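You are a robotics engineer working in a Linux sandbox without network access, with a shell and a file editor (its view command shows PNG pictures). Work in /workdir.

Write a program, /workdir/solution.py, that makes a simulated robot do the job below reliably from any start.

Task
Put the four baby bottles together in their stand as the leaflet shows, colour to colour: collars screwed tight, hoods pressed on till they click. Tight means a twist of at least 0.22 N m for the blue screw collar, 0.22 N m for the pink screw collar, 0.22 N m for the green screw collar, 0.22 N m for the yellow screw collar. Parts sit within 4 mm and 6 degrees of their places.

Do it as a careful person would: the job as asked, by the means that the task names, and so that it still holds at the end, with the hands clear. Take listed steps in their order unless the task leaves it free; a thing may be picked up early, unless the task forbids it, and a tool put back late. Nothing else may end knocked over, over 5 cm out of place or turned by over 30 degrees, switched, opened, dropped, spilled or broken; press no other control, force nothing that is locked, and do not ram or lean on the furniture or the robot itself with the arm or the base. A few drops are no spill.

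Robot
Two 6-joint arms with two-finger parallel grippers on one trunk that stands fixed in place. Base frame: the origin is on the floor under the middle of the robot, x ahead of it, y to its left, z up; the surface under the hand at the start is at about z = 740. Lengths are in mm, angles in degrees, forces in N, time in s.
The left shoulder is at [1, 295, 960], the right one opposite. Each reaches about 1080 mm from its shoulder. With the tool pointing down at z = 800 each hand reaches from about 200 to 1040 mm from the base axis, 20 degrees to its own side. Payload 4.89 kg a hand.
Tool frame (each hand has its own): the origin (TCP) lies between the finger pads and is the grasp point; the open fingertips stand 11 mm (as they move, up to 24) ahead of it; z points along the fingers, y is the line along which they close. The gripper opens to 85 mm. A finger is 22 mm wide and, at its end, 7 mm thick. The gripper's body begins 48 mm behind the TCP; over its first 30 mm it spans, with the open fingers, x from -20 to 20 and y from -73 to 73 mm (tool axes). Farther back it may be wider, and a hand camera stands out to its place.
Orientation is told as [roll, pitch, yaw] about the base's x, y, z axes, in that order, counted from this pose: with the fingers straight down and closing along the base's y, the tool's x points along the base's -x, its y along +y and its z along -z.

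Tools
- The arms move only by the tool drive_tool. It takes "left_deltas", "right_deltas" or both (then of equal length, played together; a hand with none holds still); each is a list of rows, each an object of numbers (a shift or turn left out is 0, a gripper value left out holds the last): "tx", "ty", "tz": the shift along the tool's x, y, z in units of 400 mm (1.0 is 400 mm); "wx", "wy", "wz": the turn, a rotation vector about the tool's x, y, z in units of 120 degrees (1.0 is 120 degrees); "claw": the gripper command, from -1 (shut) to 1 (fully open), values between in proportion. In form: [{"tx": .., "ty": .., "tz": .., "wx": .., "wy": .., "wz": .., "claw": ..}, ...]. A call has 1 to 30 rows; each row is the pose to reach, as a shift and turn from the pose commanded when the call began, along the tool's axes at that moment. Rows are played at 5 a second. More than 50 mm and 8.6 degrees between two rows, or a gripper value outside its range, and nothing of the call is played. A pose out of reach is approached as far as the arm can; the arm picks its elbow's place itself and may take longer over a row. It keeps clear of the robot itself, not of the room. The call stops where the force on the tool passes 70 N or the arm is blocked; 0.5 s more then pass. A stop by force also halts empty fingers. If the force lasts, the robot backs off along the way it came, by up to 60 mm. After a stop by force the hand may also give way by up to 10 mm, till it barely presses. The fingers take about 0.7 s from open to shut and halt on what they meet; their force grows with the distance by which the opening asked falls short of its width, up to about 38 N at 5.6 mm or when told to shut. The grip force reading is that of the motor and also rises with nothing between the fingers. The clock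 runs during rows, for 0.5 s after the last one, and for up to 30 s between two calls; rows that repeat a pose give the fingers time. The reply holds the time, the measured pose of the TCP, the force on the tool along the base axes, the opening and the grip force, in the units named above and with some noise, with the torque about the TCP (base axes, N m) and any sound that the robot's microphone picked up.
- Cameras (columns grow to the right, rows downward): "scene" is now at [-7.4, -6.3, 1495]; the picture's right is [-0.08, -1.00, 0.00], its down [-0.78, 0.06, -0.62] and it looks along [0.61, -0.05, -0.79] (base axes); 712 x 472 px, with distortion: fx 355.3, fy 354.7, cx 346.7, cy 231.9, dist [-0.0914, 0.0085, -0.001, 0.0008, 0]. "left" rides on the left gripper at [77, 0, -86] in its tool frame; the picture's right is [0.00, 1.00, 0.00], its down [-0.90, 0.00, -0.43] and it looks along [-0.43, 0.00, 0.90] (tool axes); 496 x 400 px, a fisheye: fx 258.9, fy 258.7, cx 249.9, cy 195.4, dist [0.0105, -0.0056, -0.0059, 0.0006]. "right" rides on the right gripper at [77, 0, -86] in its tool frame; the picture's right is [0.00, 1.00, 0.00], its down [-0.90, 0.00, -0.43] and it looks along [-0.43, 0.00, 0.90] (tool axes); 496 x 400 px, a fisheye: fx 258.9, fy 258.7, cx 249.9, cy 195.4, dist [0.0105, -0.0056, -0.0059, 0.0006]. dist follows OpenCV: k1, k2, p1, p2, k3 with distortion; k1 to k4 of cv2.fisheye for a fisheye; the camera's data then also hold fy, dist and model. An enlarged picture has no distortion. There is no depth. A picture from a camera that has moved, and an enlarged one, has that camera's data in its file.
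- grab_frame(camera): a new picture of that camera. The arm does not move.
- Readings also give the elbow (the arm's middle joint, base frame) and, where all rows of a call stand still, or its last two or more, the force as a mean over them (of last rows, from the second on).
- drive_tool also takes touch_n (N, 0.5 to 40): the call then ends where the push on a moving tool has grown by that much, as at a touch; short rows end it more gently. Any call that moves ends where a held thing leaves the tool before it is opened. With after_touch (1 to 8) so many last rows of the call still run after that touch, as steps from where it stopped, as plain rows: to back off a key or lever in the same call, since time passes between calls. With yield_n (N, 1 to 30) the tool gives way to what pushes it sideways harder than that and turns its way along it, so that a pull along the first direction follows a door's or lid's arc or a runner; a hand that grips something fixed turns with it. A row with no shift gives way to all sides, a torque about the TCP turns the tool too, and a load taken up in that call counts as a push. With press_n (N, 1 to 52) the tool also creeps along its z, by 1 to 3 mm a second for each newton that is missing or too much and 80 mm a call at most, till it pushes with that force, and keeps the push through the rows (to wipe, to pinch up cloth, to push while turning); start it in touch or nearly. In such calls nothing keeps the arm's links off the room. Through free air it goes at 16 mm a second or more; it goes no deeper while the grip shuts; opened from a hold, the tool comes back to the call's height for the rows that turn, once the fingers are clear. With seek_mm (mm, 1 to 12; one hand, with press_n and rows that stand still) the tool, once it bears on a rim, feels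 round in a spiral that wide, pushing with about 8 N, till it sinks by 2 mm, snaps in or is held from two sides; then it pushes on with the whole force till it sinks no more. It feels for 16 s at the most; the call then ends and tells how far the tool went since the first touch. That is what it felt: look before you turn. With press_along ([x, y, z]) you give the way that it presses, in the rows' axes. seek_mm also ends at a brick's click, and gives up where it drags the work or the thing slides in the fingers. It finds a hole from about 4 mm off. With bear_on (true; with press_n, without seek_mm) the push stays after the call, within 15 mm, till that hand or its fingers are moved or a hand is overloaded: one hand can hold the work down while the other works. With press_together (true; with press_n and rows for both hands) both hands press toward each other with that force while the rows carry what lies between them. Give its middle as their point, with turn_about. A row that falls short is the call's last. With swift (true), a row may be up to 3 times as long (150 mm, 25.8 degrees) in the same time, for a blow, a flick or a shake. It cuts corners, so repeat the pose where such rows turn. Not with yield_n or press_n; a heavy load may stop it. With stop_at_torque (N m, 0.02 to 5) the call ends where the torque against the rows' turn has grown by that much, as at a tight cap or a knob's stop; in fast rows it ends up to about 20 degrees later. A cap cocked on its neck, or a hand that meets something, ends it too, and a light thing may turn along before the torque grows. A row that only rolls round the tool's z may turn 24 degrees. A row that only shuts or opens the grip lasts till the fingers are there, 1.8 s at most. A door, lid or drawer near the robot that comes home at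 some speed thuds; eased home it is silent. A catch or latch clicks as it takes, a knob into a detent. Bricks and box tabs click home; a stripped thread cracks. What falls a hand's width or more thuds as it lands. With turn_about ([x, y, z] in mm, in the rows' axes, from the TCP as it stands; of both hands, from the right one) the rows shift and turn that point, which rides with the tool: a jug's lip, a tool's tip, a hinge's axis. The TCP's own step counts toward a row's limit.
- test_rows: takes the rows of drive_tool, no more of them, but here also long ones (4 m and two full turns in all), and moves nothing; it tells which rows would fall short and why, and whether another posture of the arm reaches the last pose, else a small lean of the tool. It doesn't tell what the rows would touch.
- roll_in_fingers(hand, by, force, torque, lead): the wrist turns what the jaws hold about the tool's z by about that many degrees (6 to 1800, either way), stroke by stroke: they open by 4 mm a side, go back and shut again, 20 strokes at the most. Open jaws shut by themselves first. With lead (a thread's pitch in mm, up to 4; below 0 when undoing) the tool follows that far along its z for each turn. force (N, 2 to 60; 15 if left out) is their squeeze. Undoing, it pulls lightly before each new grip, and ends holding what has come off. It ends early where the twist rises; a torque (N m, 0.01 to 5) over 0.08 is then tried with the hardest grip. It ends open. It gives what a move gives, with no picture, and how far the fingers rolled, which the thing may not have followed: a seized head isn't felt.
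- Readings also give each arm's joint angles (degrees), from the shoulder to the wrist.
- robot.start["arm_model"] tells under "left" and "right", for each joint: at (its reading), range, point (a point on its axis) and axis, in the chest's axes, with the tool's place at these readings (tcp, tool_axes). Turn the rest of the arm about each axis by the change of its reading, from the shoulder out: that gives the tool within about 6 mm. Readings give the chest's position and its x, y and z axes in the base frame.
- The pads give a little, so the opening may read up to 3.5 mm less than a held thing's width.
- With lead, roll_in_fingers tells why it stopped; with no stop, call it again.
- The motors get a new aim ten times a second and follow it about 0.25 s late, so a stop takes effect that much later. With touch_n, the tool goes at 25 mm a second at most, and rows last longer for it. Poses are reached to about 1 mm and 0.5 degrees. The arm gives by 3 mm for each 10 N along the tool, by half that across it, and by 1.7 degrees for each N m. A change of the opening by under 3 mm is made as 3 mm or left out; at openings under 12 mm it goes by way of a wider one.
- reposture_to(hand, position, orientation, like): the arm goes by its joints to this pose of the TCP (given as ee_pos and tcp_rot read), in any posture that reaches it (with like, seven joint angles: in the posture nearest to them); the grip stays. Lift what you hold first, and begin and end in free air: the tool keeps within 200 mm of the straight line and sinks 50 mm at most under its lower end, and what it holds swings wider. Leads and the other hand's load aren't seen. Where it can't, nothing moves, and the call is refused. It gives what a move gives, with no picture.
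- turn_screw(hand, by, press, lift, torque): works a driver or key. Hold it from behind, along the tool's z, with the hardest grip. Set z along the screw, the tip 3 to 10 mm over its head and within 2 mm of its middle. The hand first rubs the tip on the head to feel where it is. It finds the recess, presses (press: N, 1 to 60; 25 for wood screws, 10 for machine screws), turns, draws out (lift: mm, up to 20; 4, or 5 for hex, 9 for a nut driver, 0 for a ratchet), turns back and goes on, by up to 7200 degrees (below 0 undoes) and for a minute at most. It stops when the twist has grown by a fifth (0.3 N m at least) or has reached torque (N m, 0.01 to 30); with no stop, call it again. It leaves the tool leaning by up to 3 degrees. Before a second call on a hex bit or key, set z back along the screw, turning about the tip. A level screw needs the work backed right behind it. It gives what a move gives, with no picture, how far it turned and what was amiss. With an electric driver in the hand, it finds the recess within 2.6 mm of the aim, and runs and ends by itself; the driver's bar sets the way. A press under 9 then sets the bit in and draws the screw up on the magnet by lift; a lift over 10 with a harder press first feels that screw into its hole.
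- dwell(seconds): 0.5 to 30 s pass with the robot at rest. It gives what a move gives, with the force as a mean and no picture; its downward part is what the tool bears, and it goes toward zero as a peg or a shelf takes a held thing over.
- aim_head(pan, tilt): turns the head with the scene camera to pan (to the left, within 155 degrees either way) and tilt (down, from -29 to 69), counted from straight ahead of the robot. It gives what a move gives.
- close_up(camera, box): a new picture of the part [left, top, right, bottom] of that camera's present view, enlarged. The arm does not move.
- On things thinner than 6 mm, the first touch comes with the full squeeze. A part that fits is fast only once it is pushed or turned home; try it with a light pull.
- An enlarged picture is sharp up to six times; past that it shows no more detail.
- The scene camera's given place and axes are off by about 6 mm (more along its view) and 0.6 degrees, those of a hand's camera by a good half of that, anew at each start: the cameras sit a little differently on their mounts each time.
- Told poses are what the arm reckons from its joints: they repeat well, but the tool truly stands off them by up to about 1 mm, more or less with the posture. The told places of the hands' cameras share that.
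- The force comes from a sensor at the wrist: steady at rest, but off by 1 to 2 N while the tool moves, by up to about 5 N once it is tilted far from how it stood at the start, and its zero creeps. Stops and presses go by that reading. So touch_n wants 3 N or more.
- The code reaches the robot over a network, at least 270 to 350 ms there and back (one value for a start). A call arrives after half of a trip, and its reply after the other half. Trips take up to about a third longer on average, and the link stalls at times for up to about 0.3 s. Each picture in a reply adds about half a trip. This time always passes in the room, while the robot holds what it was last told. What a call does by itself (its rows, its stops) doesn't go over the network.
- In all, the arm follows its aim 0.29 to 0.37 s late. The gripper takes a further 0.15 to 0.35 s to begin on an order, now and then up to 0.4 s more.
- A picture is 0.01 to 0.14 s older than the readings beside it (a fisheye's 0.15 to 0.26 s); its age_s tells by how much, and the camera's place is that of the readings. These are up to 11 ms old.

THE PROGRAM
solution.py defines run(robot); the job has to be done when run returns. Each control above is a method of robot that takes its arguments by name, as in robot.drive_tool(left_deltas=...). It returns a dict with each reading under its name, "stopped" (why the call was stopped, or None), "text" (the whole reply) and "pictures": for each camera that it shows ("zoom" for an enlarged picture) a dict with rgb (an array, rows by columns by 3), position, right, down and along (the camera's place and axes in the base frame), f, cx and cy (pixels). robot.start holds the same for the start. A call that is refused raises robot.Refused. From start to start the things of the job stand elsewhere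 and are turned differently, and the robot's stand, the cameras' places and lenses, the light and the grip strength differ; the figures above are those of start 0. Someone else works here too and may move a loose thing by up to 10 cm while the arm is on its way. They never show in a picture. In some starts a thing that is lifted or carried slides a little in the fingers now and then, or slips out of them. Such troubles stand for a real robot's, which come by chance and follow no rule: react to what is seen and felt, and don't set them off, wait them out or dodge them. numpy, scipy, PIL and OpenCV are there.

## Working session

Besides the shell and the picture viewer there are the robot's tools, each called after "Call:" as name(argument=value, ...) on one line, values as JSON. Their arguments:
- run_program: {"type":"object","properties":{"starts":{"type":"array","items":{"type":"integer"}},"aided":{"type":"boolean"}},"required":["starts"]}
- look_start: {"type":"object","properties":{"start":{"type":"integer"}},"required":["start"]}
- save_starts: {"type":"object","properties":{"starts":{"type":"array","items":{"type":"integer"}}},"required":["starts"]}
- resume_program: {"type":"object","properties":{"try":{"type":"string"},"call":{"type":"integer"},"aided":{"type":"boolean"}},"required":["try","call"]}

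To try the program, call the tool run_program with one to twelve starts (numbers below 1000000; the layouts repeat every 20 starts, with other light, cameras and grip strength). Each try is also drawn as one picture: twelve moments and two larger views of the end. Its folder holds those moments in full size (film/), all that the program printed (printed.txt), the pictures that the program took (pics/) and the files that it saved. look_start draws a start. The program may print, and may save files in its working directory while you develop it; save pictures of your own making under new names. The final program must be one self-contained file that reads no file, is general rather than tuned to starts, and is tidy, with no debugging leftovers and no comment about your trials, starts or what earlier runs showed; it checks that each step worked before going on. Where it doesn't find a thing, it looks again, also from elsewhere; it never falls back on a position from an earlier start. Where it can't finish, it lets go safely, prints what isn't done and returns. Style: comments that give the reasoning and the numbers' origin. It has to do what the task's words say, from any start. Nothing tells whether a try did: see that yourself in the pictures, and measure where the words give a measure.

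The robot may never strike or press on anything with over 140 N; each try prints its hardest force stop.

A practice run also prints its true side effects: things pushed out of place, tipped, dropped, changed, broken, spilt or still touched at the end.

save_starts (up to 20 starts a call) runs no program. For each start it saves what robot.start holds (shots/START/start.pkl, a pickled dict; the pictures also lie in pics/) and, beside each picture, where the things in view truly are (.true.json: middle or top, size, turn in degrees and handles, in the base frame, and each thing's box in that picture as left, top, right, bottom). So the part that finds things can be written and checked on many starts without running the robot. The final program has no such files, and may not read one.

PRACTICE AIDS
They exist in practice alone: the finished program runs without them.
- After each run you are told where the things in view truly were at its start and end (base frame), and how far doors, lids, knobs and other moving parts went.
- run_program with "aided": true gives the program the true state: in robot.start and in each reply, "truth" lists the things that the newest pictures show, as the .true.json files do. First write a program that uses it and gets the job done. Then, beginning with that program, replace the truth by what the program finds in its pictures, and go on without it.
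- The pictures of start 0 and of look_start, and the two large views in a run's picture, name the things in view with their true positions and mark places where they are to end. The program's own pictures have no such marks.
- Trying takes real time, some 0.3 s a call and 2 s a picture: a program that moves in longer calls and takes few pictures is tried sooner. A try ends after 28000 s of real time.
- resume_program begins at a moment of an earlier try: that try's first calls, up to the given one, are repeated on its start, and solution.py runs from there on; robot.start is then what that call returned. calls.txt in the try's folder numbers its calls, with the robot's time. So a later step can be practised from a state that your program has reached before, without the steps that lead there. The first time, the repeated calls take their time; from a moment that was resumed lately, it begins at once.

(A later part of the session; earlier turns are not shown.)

```bash
cd /workdir && cat dev/src/e_rig.py dev/src/f_plan.py
```

```text
# ---------------------------------------------------------------------------- moving and looking

# High and wide, where the hands hide nothing of the table from the head.
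PARK = {"left": Pose(np.array([320.0, 430.0, 1150.0]), DOWN), "right": Pose(np.array([320.0, -400.0, 1150.0]), DOWN)}
CLUTTER = TABLE_Z + MAT + 125  # no loose part reaches this height, wherever it may have been put
SHUT, WIDE = 0.0, 85.0


def other_hand(hand):
    return HANDS[1 - HANDS.index(hand)]


class Rig:
    """The robot: its readings, its moves clear of the bench, and its pictures."""

    def __init__(self, robot, bench):
        self.robot, self.bench, self.reading = robot, bench, robot.start
        self.lenses = dict(robot.start["pictures"])
        self.cameras = {name: Camera() for name in ("scene", *HANDS)}
        self.held = dict.fromkeys(HANDS)  # each hand's part, in its tool's frame
        self.asked = dict.fromkeys(HANDS, WIDE)  # the gap that each hand was last told
        self.snaps = 0  # heard so far

    def call(self, control, **arguments):
        self.reading = getattr(self.robot, control)(**arguments)
        self.snaps += bool(re.search("heard:.*(snap|click)", self.reading["text"]))
        return self.reading

    def pose(self, hand):
        spin = Rotation.from_euler("xyz", self.reading[f"{hand}_tcp_rot"], degrees=True).as_matrix()
        return Pose(np.array(self.reading[f"{hand}_ee_pos"], float), spin @ DOWN)

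    def gap(self, hand):
        return self.reading[f"{hand}_finger_gap"]

    def force(self, hand):
        return np.array(self.reading[f"{hand}_contact_force"], float)

    def is_holding(self, hand):
        """Whether something keeps the fingers apart; empty, they come within 0.4 mm of what is asked."""
        return self.gap(hand) > self.asked[hand] + (0.8 if self.asked[hand] else 3)

    def body(self, hand):
        centres, radii = body_balls(Posture(hand, stacked([self.pose(hand)])), self.gap(hand), self.held[hand])
        return centres[0], radii

    def grip(self, hand, gap):
        """Open or shut the fingers, and wait till they are there or have stopped."""
        opening, self.asked[hand] = gap > self.gap(hand), gap
        self.call("drive_tool", **{f"{hand}_deltas": [{"claw": gap / 42.5 - 1}] * 2})
        for _ in range(4):
            before = self.gap(hand)
            if (opening and before > gap - 1) or abs(self.call("dwell", seconds=0.5)[f"{hand}_finger_gap"] - before) < 0.6:
                break

    def drive(self, hand, poses, gap=None, **options):
        """Play these poses as rows. Returns why it stopped early, or None."""
        # 20 rows of 8 degrees keep each call's turn under half a revolution.
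        for first in range(0, len(poses.pos), 20):
            start, some = self.pose(hand), poses[first:first + 20]
            steps = np.hstack([(some.pos - start.pos) @ start.rot / 400, turn_of(start.rot.T @ some.rot) / 120])
            rows = [dict(zip(("tx", "ty", "tz", "wx", "wy", "wz"), step.tolist())) for step in steps]
            if gap is not None:
                rows[0]["claw"], self.asked[hand] = gap / 42.5 - 1, gap
            if stopped := self.call("drive_tool", **{f"{hand}_deltas": rows}, **options)["stopped"]:
                return stopped
        return None

    def follow(self, hand, path, gap=None):
        """Go along a finely spaced path in rows of 44 mm and 7.5 degrees at most."""
        path = stacked([self.pose(hand), path])
        rows = [0]
        for index in range(2, len(path.pos)):
            last = path[rows[-1]]
            if (np.linalg.norm(path.pos[index] - last.pos) > 44
                    or np.linalg.norm(turn_of(last.rot.T @ path.rot[index])) > 7.5):
                rows.append(index - 1)
        # The last pose comes twice, so that the arm is at rest for a picture.
        if stopped := self.drive(hand, path[rows[1:] + [-1, -1]], gap):
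            raise Mishap(f"the {hand} arm stopped: {stopped}")

    def slide(self, hand, goal, gap=None):
        self.follow(hand, line(self.pose(hand), goal, 10), gap)

    def feel(self, hand, goal, force):
        """Go straight to goal, gently at the end. Returns by how far a touch left it short."""
        start = self.pose(hand)
        way = goal.pos - start.pos
        # The first row takes out what the last move left over, square to the way.
        along = min((goal.rot[:, 2], -UP), key=lambda direction: angle(direction, way))
        start = goal.shifted(-along * (way @ along))
        slow = goal.shifted(-along * min(way @ along, 8))
        # A stop lags by 0.3 s, so the last 8 mm go at 8 mm a second.
        self.drive(hand, stacked([start, line(start, slow, 12), line(slow, goal, 1.7)]), touch_n=force)
        return (goal.pos - self.pose(hand).pos) @ along

    def room(self, hand, poses, gap, held=None, skip=(), partner=None):
        """For each pose: (joints' spare, distance to the floor, distance to all else).

        The other arm counts where it stands, or as `partner` (centres, radii) has it.
        """
        posture = Posture(hand, poses)
        centres, radii = body_balls(posture, gap, held)
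        ground, room = self.bench.clearance(centres, radii, skip)
        others, sizes = self.body(other_hand(hand)) if partner is None else partner
        others, sizes, big = others[sizes > 8], sizes[sizes > 8], radii > 8
        apart = cdist(centres[:, big].reshape(-1, 3), others).reshape(len(room), -1, len(sizes))
        return posture.spare, ground, np.minimum(room, (apart - sizes - radii[big, None]).min(axis=(1, 2)))

    def travel(self, hand, goal, gap=None):
        """Go to goal by the shortest of the ways up, across and down that keeps clear."""
        start, held = self.pose(hand), self.held[hand]
        if np.linalg.norm(goal.pos - start.pos) < 12 and np.linalg.norm(turn_of(start.rot.T @ goal.rot)) < 6:
            return self.slide(hand, goal, gap)
        width = self.gap(hand) if gap is None else max(gap, self.gap(hand))

        def waypoints(end):
            centres, radii = body_balls(Posture(hand, stacked([end])), width, held)
            home = unit((BASE[hand] - end.pos) * [1, 1, 0])
            rise = max(CLUTTER - np.min(centres[0, :, 2] - radii), 0)
            return [(end.shifted(up * UP + back * home), 3 * max(rise - up, 0))
                    for up in {0, rise, rise + 50, rise + 110, rise + 190} for back in (0, 70, 180)]

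        def length(option):
            (out, low_out), (into, low_in) = option
            legs = np.linalg.norm(np.diff([start.pos, out.pos, into.pos, goal.pos], axis=0), axis=1)
            # Only a short hop may stay among the things on the table.
            return legs.sum() + 0.2 * (legs[0] + legs[2]) + (low_out + low_in) * (legs[1] > 45)

        best = -np.inf, None
        for (out, _), (into, _) in sorted(product(waypoints(start), waypoints(goal)), key=length):
            path = stacked([start, line(start, out, 15), sweep(hand, out, into), line(into, goal, 15)])
            spare = Posture(hand, path).spare
            if spare.min() < min(0, spare[0] - 0.5):
                continue
            _, ground, room = self.room(hand, path, width, held)
            # Wanted are 22 mm, since the arm cuts corners; near its ends a way can't have them.
            free = np.minimum(ground, room)
            wanted = np.min([free[end] - 2 + 0.2 * np.linalg.norm(path.pos - path.pos[end], axis=1)
                             for end in (0, -1)], axis=0).clip(max=22)
            score = np.min(free - wanted) - 100 * (free.min() < min(free[0], free[-1], 6) - 2)
            if score > best[0] + 2:
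                best = score, path
            if score >= 0:
                break
        if best[0] < -50:
            raise Mishap(f"the {hand} arm has no clear way to {goal.pos.round()}")
        return self.follow(hand, best[1], gap)

    def park(self, *hands):
        for hand in hands:
            if np.linalg.norm(self.pose(hand).pos - PARK[hand].pos) > 10:
                self.travel(hand, PARK[hand])

    @staticmethod
    def parked(hand):
        centres, radii = body_balls(Posture(hand, stacked([PARK[hand]])), WIDE)
        return centres[0], radii

    def aim_head(self, pan, tilt):
        self.call("aim_head", pan=pan, tilt=tilt)
        self.lenses["scene"] = self.robot.grab_frame(camera="scene")["pictures"]["scene"]

    def picture(self, name, points=None):
        """An enlarged view of these points, or of all, with the robot's own parts marked as hidden."""
        lens = self.lenses[name]
        size = np.array(lens["rgb"].shape[1::-1])
        if points is None:
            mount, aspect, flat = np.eye(3), 1.5, np.array([[-2, -2], [2, 2]])
        elif name == "scene":
            mount, aspect = np.eye(3), 1.5
            local = (points - lens["position"]) @ np.column_stack([lens[k] for k in ("right", "down", "along")])
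            flat = local[:, :2] / local[:, 2:]
            flat *= 1 + lens["dist"][0] * np.sum(flat ** 2, axis=1, keepdims=True).clip(max=2)
        else:
            pose = self.pose(name)
            mount, aspect = pose.rot, 1.0
            local = ((points - pose.pos) @ pose.rot - EYE) @ frame(GAZE, np.array([0.0, 1.0, 0.0]))
            off = np.linalg.norm(local[:, :2], axis=1, keepdims=True) + 1e-9
            flat = local[:, :2] / off * np.arctan2(off, local[:, 2:])  # a fisheye maps angles evenly
        pixels = (flat * lens["f"] + [lens["cx"], lens["cy"]]).clip(0, size)
        # Past six times, enlarging shows no more.
        half = np.array([aspect, 1]) * np.max([*np.ptp(pixels, axis=0) / [2 * aspect, 2], size[1] / 10])
        half = np.minimum(half, size / 2 if name == "scene" else 185)
        middle = np.clip((pixels.min(axis=0) + pixels.max(axis=0)) / 2, half, size - half)
        box = [int(v) for v in np.r_[middle - half, middle + half].round()]
        view = View(self.robot.close_up(camera=name, box=box)["pictures"]["zoom"], self.cameras[name], mount)
        for hand in HANDS:
            if hand != name:
                centres, radii = self.body(hand)
                hide_balls(view, centres, radii + 14)
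        if name != "scene":
            hide_fingers(view, pose, self.gap(name))
        return view

    def viewpoint(self, hand, point, distance, like=None, skip=()):
        """A pose, turned about as `like`, from which this hand's camera sees the point."""
        # 17 degrees off the tool's axis, a thing shows well above the fingertips.
        ray = np.array([-np.sin(np.radians(17)), 0, np.cos(np.radians(17))])
        leans = [UP] + [leaning(tilt, heading) for tilt in (20, 40) for heading in range(0, 360, 45)]
        rots = np.array([swing(UP, lean) @ turn(yaw * UP) @ DOWN for lean in leans for yaw in range(0, 360, 30)])
        poses = Pose(point - rots @ (EYE + distance * ray), rots)
        spare, ground, room = self.room(hand, poses, WIDE, partner=self.parked(other_hand(hand)))
        sight = poses.pos[:, None] + (EYE + np.arange(30, distance - 40, 15)[:, None] * ray) @ rots.transpose(0, 2, 1)
        clear = self.bench.clearance(sight, np.zeros(sight.shape[1]), skip)[1]
        like = self.pose(hand).rot if like is None else like
        cost = (np.linalg.norm(turn_of(like.T @ rots), axis=1) + 4 * np.maximum(25 - clear, 0)
                + 5 * np.maximum(30 - room, 0) + 5 * np.maximum(8 - spare, 0))
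        cost[(spare < 0) | (room < 12) | (ground < CLUTTER - TABLE_Z - 20)] = np.inf
        return poses[cost.argmin()] if np.isfinite(cost.min()) else None

    def look(self, hand, point, distance, radius, like=None, skip=()):
        """Bring this hand's camera to see the point and `radius` mm around it."""
        pose = self.viewpoint(hand, point, distance, like, skip)
        if pose is None:
            raise Mishap(f"the {hand} hand cannot look at {point.round()}")
        self.park(other_hand(hand))
        self.travel(hand, pose, WIDE)
        return self.picture(hand, around(point, radius))


def hide_fingers(view, pose, gap):
    inner, tip = gap / 2, fingertip(gap)
    for side in (-1, 1):
        pad = np.array(list(product((-12, 12), (side * (inner - 0.8), side * (inner + 8)), (tip - 40, tip + 1))))
        view.paint(view.hidden, pose.pos + pad @ pose.rot.T)
    balls = hand_balls(gap)
    balls = balls[(balls[:, 0] < 40) & (balls[:, 3] > 4)]
    hide_balls(view, pose.pos + balls[:, :3] @ pose.rot.T, balls[:, 3])


# ---------------------------------------------------------------------------- choosing grasps

@dataclass
class Grasp:
    """How a kind of part is taken. Slant is the angle between the fingers and its axis."""
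    height: float   # on the part, of the pads' contact
    beyond: float   # how far the fingertips reach past the contact
    width: float    # the gap that is read when it is held
    opening: float  # 5.5 mm to spare on each side
    squeeze: float  # the gap that is asked for
    drop: float     # how far over its seat it is let go
    slants: tuple   # with which it can be set on its seat
    squash: float = 0  # the share by which the grip narrows it, as the hand's camera shows


GRASPS = {
    "bottle": Grasp(60, 10, 47.7, 59, SHUT, 0.7, (0, 20, 35, 45, 55, 62)),
    "vent": Grasp(11, 4.5, 33.3, 45, SHUT, 3.0, (0,)),  # the fingertips reach 2.5 under its flange
    "teat": Grasp(8, 3, 24, 39, 21.5, 0.5, (0,), 0.09),  # squashed by a hard grip, it would no longer fit
    "collar": Grasp(7.5, 3.5, 47.4, 59, SHUT, 0.5, (0, 15)),
    "hood": Grasp(21, 7, 44.5, 59, 41, 0.5, (0, 15, 25, 35), 0.06),  # thin-walled: about 15 N is plenty
}
LEANING_SLANTS = (12, 25, 35)                 # for parts that are first set down somewhere better
FALLEN_SLANTS = (45, 65, 90, 115, 135, 155, 180)  # and that have to be turned on the way
STEEPEST = 63.0  # a tool tilted farther from straight down brings the wrist onto the table
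HOP_COST = 120.0
# The least room around a grasp. The model of the hand errs on the large side by some mm,
# and the last stretch is felt, so less is tried where there is no other way.
MARGINS = (2.5, -1.5, -5.0)


def in_hand(part, slant):
    """The part in the tool's frame, as it is meant to be held."""
    grasp = GRASPS[part.kind]
    axis = np.array([np.sin(np.radians(slant)), 0, -np.cos(np.radians(slant))])
    contact = (fingertip(grasp.width) - grasp.beyond) * UP
    return replace(part, pos=contact - grasp.height * axis, axis=axis)


def pose_for(held, goal, like):
    """The tool's pose, turned as little as can be from `like`, that brings held to goal."""
    rot = swing(like @ held.axis, goal.axis) @ like
    return Pose(goal.pos - rot @ held.pos, rot)


def stand_off(part):
    """How far back along the tool the fingertips are 20 mm clear of the part."""
    grasp = GRASPS[part.kind]
    return max(part.shape.height - grasp.height + grasp.beyond + 20, 50)


def aside(pose, point):
    """The shift, away from the camera, that keeps a held part from hiding the point under it."""
    return 28 * unit((point - pose.pos - pose.rot @ EYE) * [1, 1, 0])


@dataclass
class Hop:
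    """One carry of a part by one hand."""
    cost: float
    part: Part
    goal: Part
    hand: str
    slant: float
    pick: np.ndarray   # the tool's axes at the grasp
    place: np.ndarray  # and at the release
    colour: str        # of the ring that the part is meant for
    final: bool        # goal is the seat, not a resting place on the way


class Planner:
    def __init__(self, rig):
        self.rig, self.bench = rig, rig.bench
        self.margin = MARGINS[0]
        self.trying, self.failed = None, []  # grasps, each as (hand, the part's place and the tool's axes)

    def avoid_last(self):
        self.failed += [self.trying] if self.trying else []
        self.trying = None

    def penalty(self, hand, place, rots):
        """What has gone wrong at a place is next tried there from another side, or with the other hand."""
        return sum((15 + 60 * (np.linalg.norm(turn_of(pose.rot.T @ rots), axis=1) < 25) for failing, pose in self.failed
                    if failing == hand and np.linalg.norm(pose.pos - place) < 30), np.zeros(len(rots)))

    def seat(self, part, colour):
        """Where the part rests when it is set on this colour's stack."""
        ring, top = self.bench.stacks[colour][0], self.bench.stacks[colour][-1]
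        return replace(part, pos=np.r_[top.at(0.7 * top.shape.height)[:2], ring.pos[2] + SEAT[part.kind]], axis=UP)

    def lift(self, goal):
        """How high over its goal a part is held for the last look."""
        tops = [part.at(part.shape.height)[2] for part in self.bench.seated
                if np.linalg.norm((part.pos - goal.pos)[:2]) < 100]
        return max(max(tops, default=0) + 14 - goal.lowest, 40)

    def holds(self, part, slants, skip=(), placing=False):
        """The best way to hold the part here, for each (hand, slant): (cost, tool's axes)."""
        grasp, found = GRASPS[part.kind], {}
        below = [other for other in self.bench.seated
                 if other.kind != "ring" and np.linalg.norm((other.pos - part.pos)[:2]) < 20]
        spins = Rotation.from_rotvec(np.radians(np.arange(0, 360, 15))[:, None] * part.axis).as_matrix()
        level = frame(part.axis, UP if 2 < part.tilt < 178 else AHEAD)  # its y is level
        for hand, slant in product(HANDS, {sign * s for s in slants for sign in (1, -1)} - {-180}):
            held = in_hand(part, slant)
            rots = spins @ level @ frame(held.axis, cross([0, 1, 0], held.axis)).T
            tilt = np.degrees(np.arccos(np.clip(-rots[:, 2, 2], -1, 1)))
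            askew = np.degrees(np.arcsin(np.abs(rots[:, 2, 1])))
            poses = Pose(part.pos - rots @ held.pos, rots)
            posture = Posture(hand, poses)
            cost = 0.3 * tilt + 0.3 * abs(slant) + 1.5 * askew + 0.04 * np.abs(posture.roll)
            cost += 0.03 * np.linalg.norm(part.pos - BASE[hand]) + self.penalty(hand, part.centre, rots)
            usable = (tilt <= STEEPEST) & (askew < 25) & (posture.spare > 0)
            if not usable.any():
                continue
            poses, cost = poses[usable], cost[usable]
            stations = [poses, poses.backed(25), poses.backed(stand_off(part)), poses.shifted(25 * UP),
                        poses.shifted(self.lift(part) * UP)]
            if placing:
                stations.append(stations[-1].shifted([aside(poses[k], part.pos) for k in range(len(cost))]))
            spare, ground, room = (values.reshape(len(stations), -1).min(axis=0) for values in self.rig.room(
                hand, stacked(stations), grasp.opening, skip=[*skip, *below], partner=Rig.parked(other_hand(hand))))
            cost += 0.4 * np.maximum(16 - room, 0) ** 2 + np.maximum(10 - spare, 0)
            cost[(spare < 0) | (ground < min(self.margin / 2, 0)) | (room < self.margin)] = np.inf
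            if np.isfinite(cost.min()):
                found[hand, slant] = cost.min(), poses.rot[cost.argmin()]
        return found

    def resting_places(self, part, count=7):
        """Free places on the mat, spread over it, the roomiest first."""
        mat = self.bench.mat
        spots = np.array([mat.place(a, b, TABLE_Z + MAT + 12) for a in np.arange(55 - mat.half[0], mat.half[0] - 54, 30)
                          for b in np.arange(55 - mat.half[1], mat.half[1] - 54, 30)])
        others = [other.centre[:2] for other in self.bench.loose if other is not part] + [(0, 0)]
        free = np.min([cdist(spots[:, :2], others).min(axis=1) - 30, self.bench.plate.beyond(spots),
                       self.bench.leaflet.beyond(spots)], axis=0)
        # Near the middle both hands reach.
        merit = np.minimum(free, 100) - 0.05 * np.abs(spots[:, 1]) - 1000 * (free < 32)
        places = []
        while len(places) < count and merit.max() > -500:
            places.append(spots[merit.argmax()])
            merit[np.linalg.norm(spots - places[-1], axis=1) < 100] = -1000
        return places

    def route(self, parts, colours):
        """The first hop of the cheapest way for one of these parts to one of these stacks."""
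        pairs = [(part, colour) for part in parts for colour in colours if part.colour in (colour, "white", "amber")]
        for self.margin in MARGINS:
            hops = list(filter(None, (self.direct(part, colour) for part, colour in pairs)))
            if min((hop.cost for hop in hops), default=np.inf) > 2 * HOP_COST:
                hops += filter(None, (self.detour(part, colour) for part, colour in dict(pairs).items()))
            if hops:
                return min(hops, key=lambda hop: hop.cost)
        return None

    def direct(self, part, colour):
        goal, slants = self.seat(part, colour), GRASPS[part.kind].slants
        ends = [(goal, self.holds(goal, slants, [part], placing=True), 0.0)]
        return cheapest(part, self.holds(part, slants, [part]), ends, colour, True)

    def detour(self, part, colour):
        """The first hop of a way that sets the part down on the mat, up to three times."""
        goal, seating = self.seat(part, colour), GRASPS[part.kind].slants
        slants = {*seating, *LEANING_SLANTS, *(FALLEN_SLANTS if part.tilt > 45 else ())}
        start = self.holds(part, slants, [part])
        if not start:
            return None
        reached = [(goal, self.holds(goal, seating, [part], placing=True), 0.0)]
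        places, stops, best = self.resting_places(part), [], None
        lying = [leaning(part.shape.rests[0], heading) for heading in range(0, 360, 60)]
        for axes in ([UP], lying if part.tilt > 45 else [], []):
            for place, axis in product(places, axes):
                # It is let go 2 mm over the mat, so that no error in height presses it down.
                stop = part.resting(place, TABLE_Z + MAT + 2, axis)
                stops.append((stop, self.holds(stop, slants, [part], placing=True)))
            hops = [(stop, ways, cheapest(stop, ways, reached, colour, False)) for stop, ways in stops]
            onward = [(stop, ways, hop.cost + HOP_COST) for stop, ways, hop in hops if hop]
            best = cheapest(part, start, onward, colour, False)
            if best and best.cost < 3.5 * HOP_COST:
                break
            reached = reached[:1] + onward
        return best

    def to_mat(self, part, start):
        """A hop from one of these holds to a free place on the mat, upright if it can be."""
        slants, places = {abs(slant) for _, slant in start}, self.resting_places(part)
        lying = [leaning(part.shape.rests[0], heading) for heading in range(0, 360, 60)]
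        for axes in ([UP], lying, [-UP]):
            stops = [part.resting(place, TABLE_Z + MAT + 2, axis) for place, axis in product(places, axes)]
            ends = [(stop, self.holds(stop, slants, [part], placing=True), 0.0) for stop in stops]
            if hop := cheapest(part, start, ends, part.colour, False):
                return hop
        return None

    def move_away(self, part):
        """A hop that only gets this part out of another's way."""
        self.margin = MARGINS[0]
        return self.to_mat(part, self.holds(part, {0, *LEANING_SLANTS, *(FALLEN_SLANTS if part.tilt > 45 else ())}, [part]))

    def set_down(self, hand):
        """A hop that puts down what this hand holds."""
        held = self.rig.held[hand]
        slant = round(np.degrees(np.arctan2(held.axis[0], -held.axis[2])))
        for self.margin in MARGINS:
            if hop := self.to_mat(held, {(hand, slant if slant > -180 else 180): (0.0, DOWN)}):
                return hop
        raise NotDone(f"there is no place to put the {held} down")

    def clamp(self, colour, likely):
        """(turning hand, its axes, the other hand's pose at the bottle) for screwing a collar on."""
        _, bottle, *_, collar = self.bench.stacks[colour]
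        # The holder comes in low from the front with its camera underneath, where it is
        # out of the way of the turning hand, and grips between the ring and the shoulder.
        options = list(product(range(-40, 41, 10), (32, 28, 38), (43, 52)))
        rots = np.array([frame(-leaning(90 - dip, heading + 180), -UP) for heading, dip, _ in options])
        poses = Pose(np.array([bottle.at(height) for *_, height in options]), rots).backed(12)
        effort = np.array([abs(heading) / 4 + abs(dip - 32) + (height - 43) / 3 for heading, dip, height in options])
        best = np.inf, None
        for (hand, _), (cost, rot) in self.holds(collar, (0,)).items():
            turning = pose_for(in_hand(collar, 0), collar, rot)
            spun = Pose(np.tile(turning.pos, (8, 1)), np.array([turn(45 * k * UP) @ rot for k in range(8)]))
            centres, radii = body_balls(Posture(hand, spun), GRASPS["collar"].opening)
            spare, ground, room = (values.reshape(4, -1).min(axis=0) for values in self.rig.room(
                other_hand(hand), stacked([poses.backed(back) for back in (0, 30, 60, 90)]), GRASPS["bottle"].opening,
                skip=[bottle], partner=(centres.reshape(-1, 3), np.tile(radii, 8))))
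            costs = effort + cost + 30 * (hand != likely) + np.maximum(10 - np.minimum(room, spare), 0) ** 2
            costs += self.penalty(other_hand(hand), bottle.centre, rots)
            costs[(spare < 0) | (ground < 4) | (room < -3)] = np.inf
            if costs.min() < best[0]:
                best = costs.min(), (hand, rot, poses[costs.argmin()])
        return best[1]


def cheapest(part, start, ends, colour, final):
    """The best hop to one of ends, each (goal, holds there, cost from there on)."""
    hops = [Hop(start[way][0] + ways[way][0] + rest, part, goal, *way, start[way][1], ways[way][1], colour, final)
            for goal, ways, rest in ends if goal is not part for way in start.keys() & ways.keys()]
    return min(hops, key=lambda hop: hop.cost, default=None)
```

```bash
cd /workdir && sed -n 1,330p dev/src/g_job.py
```

```text
# ---------------------------------------------------------------------------- the job

STEPS = ("bottle", "vent", "teat", "collar", "hood")  # the leaflet's order
SEEN = 0.42    # support from which a part counts as seen: in place it has 0.5 to 0.85
TWIST = 0.32   # N m: the 0.22 asked for, and several times the sensor's noise
THREAD = 3.0   # mm a turn; a collar runs down by two turns
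ACTIONS = 100  # at the most; the job takes 28 if nothing goes wrong
PATIENCE = 8   # mishaps in a row, after which the job is given up


class Job:
    def __init__(self, robot):
        self.bench = Bench()
        self.rig = Rig(robot, self.bench)
        self.planner = Planner(self.rig)
        self.doubted = {}    # by colour, a part that may or may not be on top of that stack
        self.askew = set()   # stacks whose top part has to be set on anew
        self.cocked = set()  # collars that have to be unscrewed first
        self.tight, self.clicked, self.pressed = set(), set(), Counter()

    # ------------------------------------------------------------------------ getting to know the place

    def prepare(self):
        rig, bench = self.rig, self.bench
        for hand in HANDS:  # up and back from the start, where nothing is in the way
            rig.follow(hand, sweep(hand, rig.pose(hand), PARK[hand]), WIDE)
        whole = self.overview()
        self.survey()
        sightings = self.sight_rings(rig.picture("scene", around(bench.plate.place(0, 0, TABLE_Z + 30), 190)))
        # Views from four sides tell a camera's error on its mount from the stand's place.
        for hand in HANDS:
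            for yaw, lean, distance in [(0, 0, 320), (100, 0, 220), (0, 20, 220), (-100, 0, 220)]:
                first = all(view.camera is not rig.cameras[hand] for view, *_ in sightings)
                point = np.r_[bench.plate.centre + [0, 50 * SIDE[hand]], TABLE_Z + 39]
                like = turn([0, 0, yaw - 25 * SIDE[hand]]) @ turn([0, -lean, 0]) @ DOWN
                try:
                    view = rig.look(hand, point, distance, 220 if first else 105, like, bench.seated)
                    if first:
                        bench.balance(view)
                        bench.find_stand(view)
                except Mishap as mishap:
                    print(f"Leaving out a view of the stand: {mishap}")
                    continue
                sightings += self.sight_rings(view)
                self.calibrate(sightings)
        bench.map_table(whole.locate())
        bench.loose = []

    def overview(self):
        """Map the table with the head, turning it if need be. Returns the picture."""
        for aim in (None, (0, 50), (0, 38), (25, 50), (-25, 50)):
            if aim:
                self.rig.aim_head(*aim)
            view = self.rig.picture("scene")
            view.camera.cast = guess_cast(view)
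            view.classify()
            try:
                self.bench.map_table(view)
                self.bench.balance(view)
                self.bench.find_stand(view)
                return view
            except Mishap as mishap:
                print(f"Looking again: {mishap}")
        raise NotDone("the table with the stand was not found")

    def sight_rings(self, view):
        """(view, ring's number, pixel of its top's centre) for each ring in plain view."""
        sightings = []
        for index, colour in enumerate(COLOURS):
            ring = self.bench.stacks[colour][0]
            support, ring = measure(ring, [view], (9, 9, 4), 1, 10, ring.shape.sunk)
            if support > SEEN + 0.1 and visible_edges(view, ring, -1)[-1] > 0.85:
                sightings.append((view, index, view.pixel(ring.at(ring.shape.height))))
        return sightings

    def calibrate(self, sightings):
        """Solve for the cameras' errors and the stand's place together."""
        cameras, plate = list(self.rig.cameras.values()), self.bench.plate
        spread = np.repeat([6, 0.6, 3.5, 0.35, 3.5, 0.35], 3)  # as the task gives them
        top = TABLE_Z + MAT + PLATE + SHAPES["ring"].height

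        def residuals(x):
            for camera, error in zip(cameras, x[:18].reshape(3, 6)):
                camera.error = error
            stand, misses = Patch(x[18:20], x[20], PLATE_HALF), [x[:18] / spread]
            for view, index, pixel in sightings:
                point = stand.place((index - 1.5) * PITCH, 0, top)
                misses.append((view.locate().pixel(point) - pixel) / max(0.4 * view.scale(point), 1))
            return np.concatenate(misses)

        x = least_squares(residuals, np.r_[(*(camera.error for camera in cameras), plate.centre, plate.heading)],
                          loss="soft_l1", f_scale=2).x
        residuals(x)
        self.bench.set_stand(Patch(x[18:20], x[20], PLATE_HALF))

    def survey(self):
        """Find the loose parts with the head, in two halves that overlap."""
        self.rig.park(*HANDS)
        mat = self.bench.mat
        for side in (1, -1):
            area = [mat.place(ahead, side * across, TABLE_Z + up) for across in (-70, mat.half[1] + 150)
                    for ahead, up in ((-mat.half[0] - 50, 0), (mat.half[0] + 220, 110))]
            self.bench.update(self.rig.picture("scene", np.array(area)))

    def free_parts(self, kind):
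        colours = (*self.lacking(kind), "white", "amber")
        return [part for part in self.bench.loose if part.kind == kind and part.colour in colours]

    def search(self, kind):
        """Look for a missing part with the hands' cameras, which see behind things."""
        rig, table = self.rig, self.bench.table
        self.survey()
        for across, ahead in product((0, 0.6, -0.6), (0, -0.6, 0.5)):
            if self.free_parts(kind):
                return
            point = table.place(*table.half * [ahead, across], TABLE_Z + 20)
            for hand in sorted(HANDS, key=lambda hand: -SIDE[hand] * point[1]):
                if rig.viewpoint(hand, point, 330):
                    self.bench.update(rig.look(hand, point, 330, 210))
                    break
        if not self.free_parts(kind):
            raise Mishap(f"a {kind} is nowhere to be seen")

    # ------------------------------------------------------------------------ picking up

    def gauge(self, rough, view):
        """Measure a loose part closely and put it in the list instead of the rough one."""
        bench = self.bench

        def tried(guess):
            return measure(guess, [view], (8, 8, 3), 6 if guess.kind == "bottle" else 20, 6)

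        bench.hide_blockers(view, rough)
        support, part = tried(rough)
        if support < 0.62 or rough.tilt > 45:
            options = candidates(view, rough.colour, [rough.kind], bench.floor, np.zeros_like(view.hidden))
            guesses = [guess for _, guess in sorted(options, key=lambda item: -item[0]) if guess.is_near(rough)]
            guesses = guesses[:3] + [guess for guess in guesses[3:] if guess.tilt < 1]
            support, part = best_of([(support, part), *map(tried, guesses)])
        bench.loose.remove(rough)
        if support < SEEN:
            raise Mishap(f"the {rough} is not where it was")
        # What it rests on tells its height better than its size in the picture does.
        floors = {bench.floor(point) for point in around(part.centre, 12 if part.tilt < 4 else 30)}
        floor = min(floors, key=lambda level: abs(level - part.lowest))
        if abs(floor - part.lowest) < 6:
            flat = part.tilt < 4 or (part.kind == "bottle" and part.tilt > 84)
            axis = part.axis if not flat else UP if part.tilt < 4 else unit(part.axis * [1, 1, 0])
            part = measure(part.resting(part.centre, floor, axis), [view], (4, 4, 0.3), 0.5 if flat else 3, 5)[1]
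        bench.loose.append(part)
        return part

    def find(self, hop):
        """Look down on the hop's part and its neighbours, and measure it."""
        rig, part = self.rig, hop.part
        self.planner.trying = hop.hand, Pose(part.centre, hop.pick)
        self.bench.update(rig.look(hop.hand, part.centre, 260, 150, hop.pick, [part]))
        alike = [other for other in self.bench.loose if (other.kind, other.colour) == (part.kind, part.colour)]
        rough = min(alike, key=lambda other: np.linalg.norm(other.centre - part.centre), default=None)
        if rough is None or np.linalg.norm(rough.centre - part.centre) > 45:
            raise Mishap(f"the {part} is not where it was")
        return self.gauge(rough, self.close_view(hop.hand, rough))

    def close_view(self, hand, *parts, border=9):
        return self.rig.picture(hand, np.vstack([
            part.circles([(r + border, z + k * border / 2) for r, z in part.shape.outline for k in (-1, 1)], 8)
            for part in parts]))

    def pick(self, part, plan):
        """Take up a measured part by the hop that plan(part) gives. Returns that hop."""
        rig, grasp = self.rig, GRASPS[part.kind]
        for attempt in range(1, 5):
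            hop = plan(part)
            if hop is None:
                raise Mishap(f"there is no way to take the {part}")
            hand, held = hop.hand, in_hand(part, hop.slant)
            self.planner.trying = hand, Pose(part.centre, hop.pick)
            rig.park(other_hand(hand))
            rig.travel(hand, pose_for(held, part, hop.pick).backed(stand_off(part)), grasp.opening)
            part, before = self.gauge(part, self.close_view(hand, part)), part
            if angle(part.axis, before.axis) < 5 * attempt and np.linalg.norm(part.centre - before.centre) < 4:
                break
        else:
            raise Mishap(f"the {part} looks different each time")
        pose = pose_for(held, part, hop.pick)
        rig.slide(hand, pose.backed(stand_off(part) - 8))
        if rig.feel(hand, pose, 5) > 2.5:
            raise Mishap(f"the fingers met something on the way to the {part}")
        held = rig.pose(hand).to_tool(part)
        rig.grip(hand, grasp.squeeze)
        self.bench.loose.remove(part)
        if not (rig.is_holding(hand) and grasp.width - 5 < rig.gap(hand) < 2 * part.shape.radius + 2.5):
            raise Mishap(f"the fingers did not get the {part}")
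        # The pads have brought it into the middle between them.
        rig.held[hand] = held.moved([0, -held.at(grasp.height)[1], 0])
        rig.slide(hand, rig.pose(hand).shifted(self.planner.lift(part) * UP))
        return hop

    # ------------------------------------------------------------------------ putting down

    def check_held(self, hand, view):
        """Measure the part in the fingers. Returns how far (mm) it has slid, or inf if it is not seen."""
        rig, pose = self.rig, self.rig.pose(hand)
        prior = pose.to_base(rig.held[hand])
        if not rig.is_holding(hand):
            raise Mishap(f"the {prior} has left the fingers")
        grasp = GRASPS[prior.kind]
        shown = replace(prior, squash=grasp.squash * pose.rot[:, 1])
        firm, free = measure(shown, [view], (0.7, 0.7, 0.7), 1.5, 1.5), measure(shown, [view], (3, 3, 4), 8, 7)
        if max(firm[0], free[0]) < SEEN + 0.13:  # it may have sunk far between the pads
            guesses = [shown.moved(-drop * UP) for drop in np.arange(8, prior.shape.height - grasp.height, 8)]
            free = best_of([free] + [measure(guess, [view], (1.5, 1.5, 4), 6, 5) for guess in guesses])
        if max(firm[0], free[0]) < SEEN:  # or swung round
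            pivot = prior.at(grasp.height)
            swings = [turn(degrees * pose.rot[:, 1]) for degrees in range(-60, 61, 20)]
            guesses = [shown.moved(pivot - swung @ pivot - 6 * UP, swung) for swung in swings]
            free = best_of([free] + [measure(guess, [view], (5, 5, 5), 8, 12) for guess in guesses])
        # The fingers hide much of it, so the pose from the grasp stands unless the picture is plain.
        support, part = free if free[0] > firm[0] + 0.06 else firm
        if support < SEEN - 0.05:
            return np.inf
        rig.held[hand] = pose.to_tool(replace(part, squash=prior.squash))
        return max(np.linalg.norm(part.at(height) - prior.at(height)) for height in (0, part.shape.height))

    def check_top(self, colour, view):
        """Measure the top part of this stack anew, if enough of it shows."""
        stack = self.bench.stacks[colour]
        top, fast = stack[-1], len(stack) == 1 or colour in self.tight
        self.bench.hide_blockers(view, top)
        if visible_edges(view, top, top.shape.sunk)[-1] < 0.3:
            return
        support, part = measure(top, [view], (3, 3, 0.5), 1, 7, top.shape.sunk)
        if support < SEEN:
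            support, part = measure(top, [view], (8, 8, 0.5), 1, 15, top.shape.sunk)
        # What is fast cannot have been knocked off, so less proof is needed of it.
        if support < (SEEN - 0.1 if fast else SEEN):
            if not fast:
                self.doubted[colour] = stack.pop()
            raise Mishap(f"the {top} is not where it was in the stand")
        stack[-1] = part

    def let_go(self, hand, part):
        rig = self.rig
        rig.grip(hand, max(GRASPS[part.kind].opening, rig.gap(hand) + 8))
        rig.held[hand] = None
        rig.slide(hand, rig.pose(hand).backed(stand_off(part)))

    def lay_down(self, hand, hop=None):
        """Put the held part on the mat: as the hop has it, or else wherever it can go."""
        rig = self.rig
        for _ in range(3):
            hop = hop or self.planner.set_down(hand)
            goal, lift = hop.goal, self.planner.lift(hop.goal)
            self.planner.trying = hand, Pose(goal.centre, hop.place)
            rig.travel(hand, pose_for(rig.held[hand], goal, hop.place).shifted(lift * UP))
            view = self.close_view(hand, rig.pose(hand).to_base(rig.held[hand]), border=25)
            # If it is not seen, it is set down by feel alone.
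            if not 8 < self.check_held(hand, view) < np.inf:
                break
            hop = None
        else:
            raise Mishap(f"the {goal} does not keep still in the fingers")
        pose = pose_for(rig.held[hand], goal, hop.place)
        rig.slide(hand, pose.shifted((lift - 8) * UP))
        rig.feel(hand, pose, 5)
        self.let_go(hand, goal)
        self.bench.loose.append(goal)

    def lower(self, hand, pose):
        """Feel down to pose, giving way to a rim that pushes from the side. Returns whether it got there."""
        free = self.rig.force(hand)
        for force in (7, 10, 12):
            # A part that has caught on a rim stays at least 5 mm short.
            if self.rig.feel(hand, pose, force) < 3:
                return True
            push = (self.rig.force(hand) - free) * [1, 1, 0]
            pose = pose.shifted(unit(push) * min(0.5 * np.linalg.norm(push), 1.2))
        return False

    def insert(self, hop):
        """Set the held part on its seat, let go and see that it sits."""
        rig, hand, goal, colour = self.rig, hop.hand, hop.goal, hop.colour
        grasp, stack, lift = GRASPS[goal.kind], self.bench.stacks[colour], self.planner.lift(goal)
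        self.planner.trying = hand, Pose(goal.centre, hop.place)
        for _ in range(3):
            over = pose_for(rig.held[hand], goal, hop.place).shifted(lift * UP)
            rig.travel(hand, over.shifted(aside(over, goal.pos)))
            view = self.close_view(hand, rig.pose(hand).to_base(rig.held[hand]), stack[-1])
            slid = self.check_held(hand, view)
            held, meant = rig.held[hand], in_hand(goal, hop.slant)
            if (slid == np.inf or angle(held.axis, meant.axis) > 14
                    or np.linalg.norm(held.at(grasp.height) - meant.at(grasp.height)) > goal.shape.height / 6 + 2):
                print(f"The {goal} has slid in the fingers; setting it down to take it anew.")
                return self.lay_down(hand)
            view.paint_part(view.hidden, rig.pose(hand).to_base(held), grow=1.5)
            self.check_top(colour, view)
            goal = self.planner.seat(goal, colour)
            pose = pose_for(held, goal, hop.place).shifted(grasp.drop * UP)
            rim = stack[-1].at(stack[-1].shape.height)[2] - goal.pos[2]
            self.doubted[colour] = goal  # should it slip out now, it may land on its seat
            rig.follow(hand, stacked([line(rig.pose(hand), pose.shifted(lift * UP), 7),
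                                      line(pose.shifted(lift * UP), pose.shifted((rim + 7) * UP), 10)]))
            if self.lower(hand, pose):
                break
            rig.slide(hand, pose.shifted(lift * UP))
            del self.doubted[colour]
        else:
            raise Mishap(f"the {goal} does not go onto its seat")
        self.let_go(hand, goal)
        rig.slide(hand, rig.pose(hand).shifted(aside(rig.pose(hand), goal.pos) / 2))
        if not self.inspect(colour, hand, self.close_view(hand, goal)):
            raise Mishap(f"the {goal} is not on its seat")

    def inspect(self, colour, hand, view=None):
        """Returns whether the doubted part is on this stack, and notes if it sits askew."""
        rig, stack = self.rig, self.bench.stacks[colour]
        goal, below = self.planner.seat(self.doubted[colour], colour), stack[-1]
        like = rig.pose(hand).rot
        for yaw in (0, 90, -90):
            if yaw or view is None:
                view = rig.look(hand, goal.centre, 200, 75, turn(yaw * UP) @ like, stack)
            self.bench.hide_blockers(view, goal)
            support, part = measure(goal, [view], (3, 3, 2), 10, 9, goal.shape.sunk)
            if support < SEEN + 0.1:
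                raised = measure(goal.moved(8 * UP), [view], (7, 7, 6), 25, 15, goal.shape.sunk)
                support, part = best_of([(support, part), raised])
            # The part below shows better than this one only if it is bare, or else a ring.
            bare = measure(below, [view], (5, 5, 0.5), 1, 9, below.shape.sunk)[0]
```

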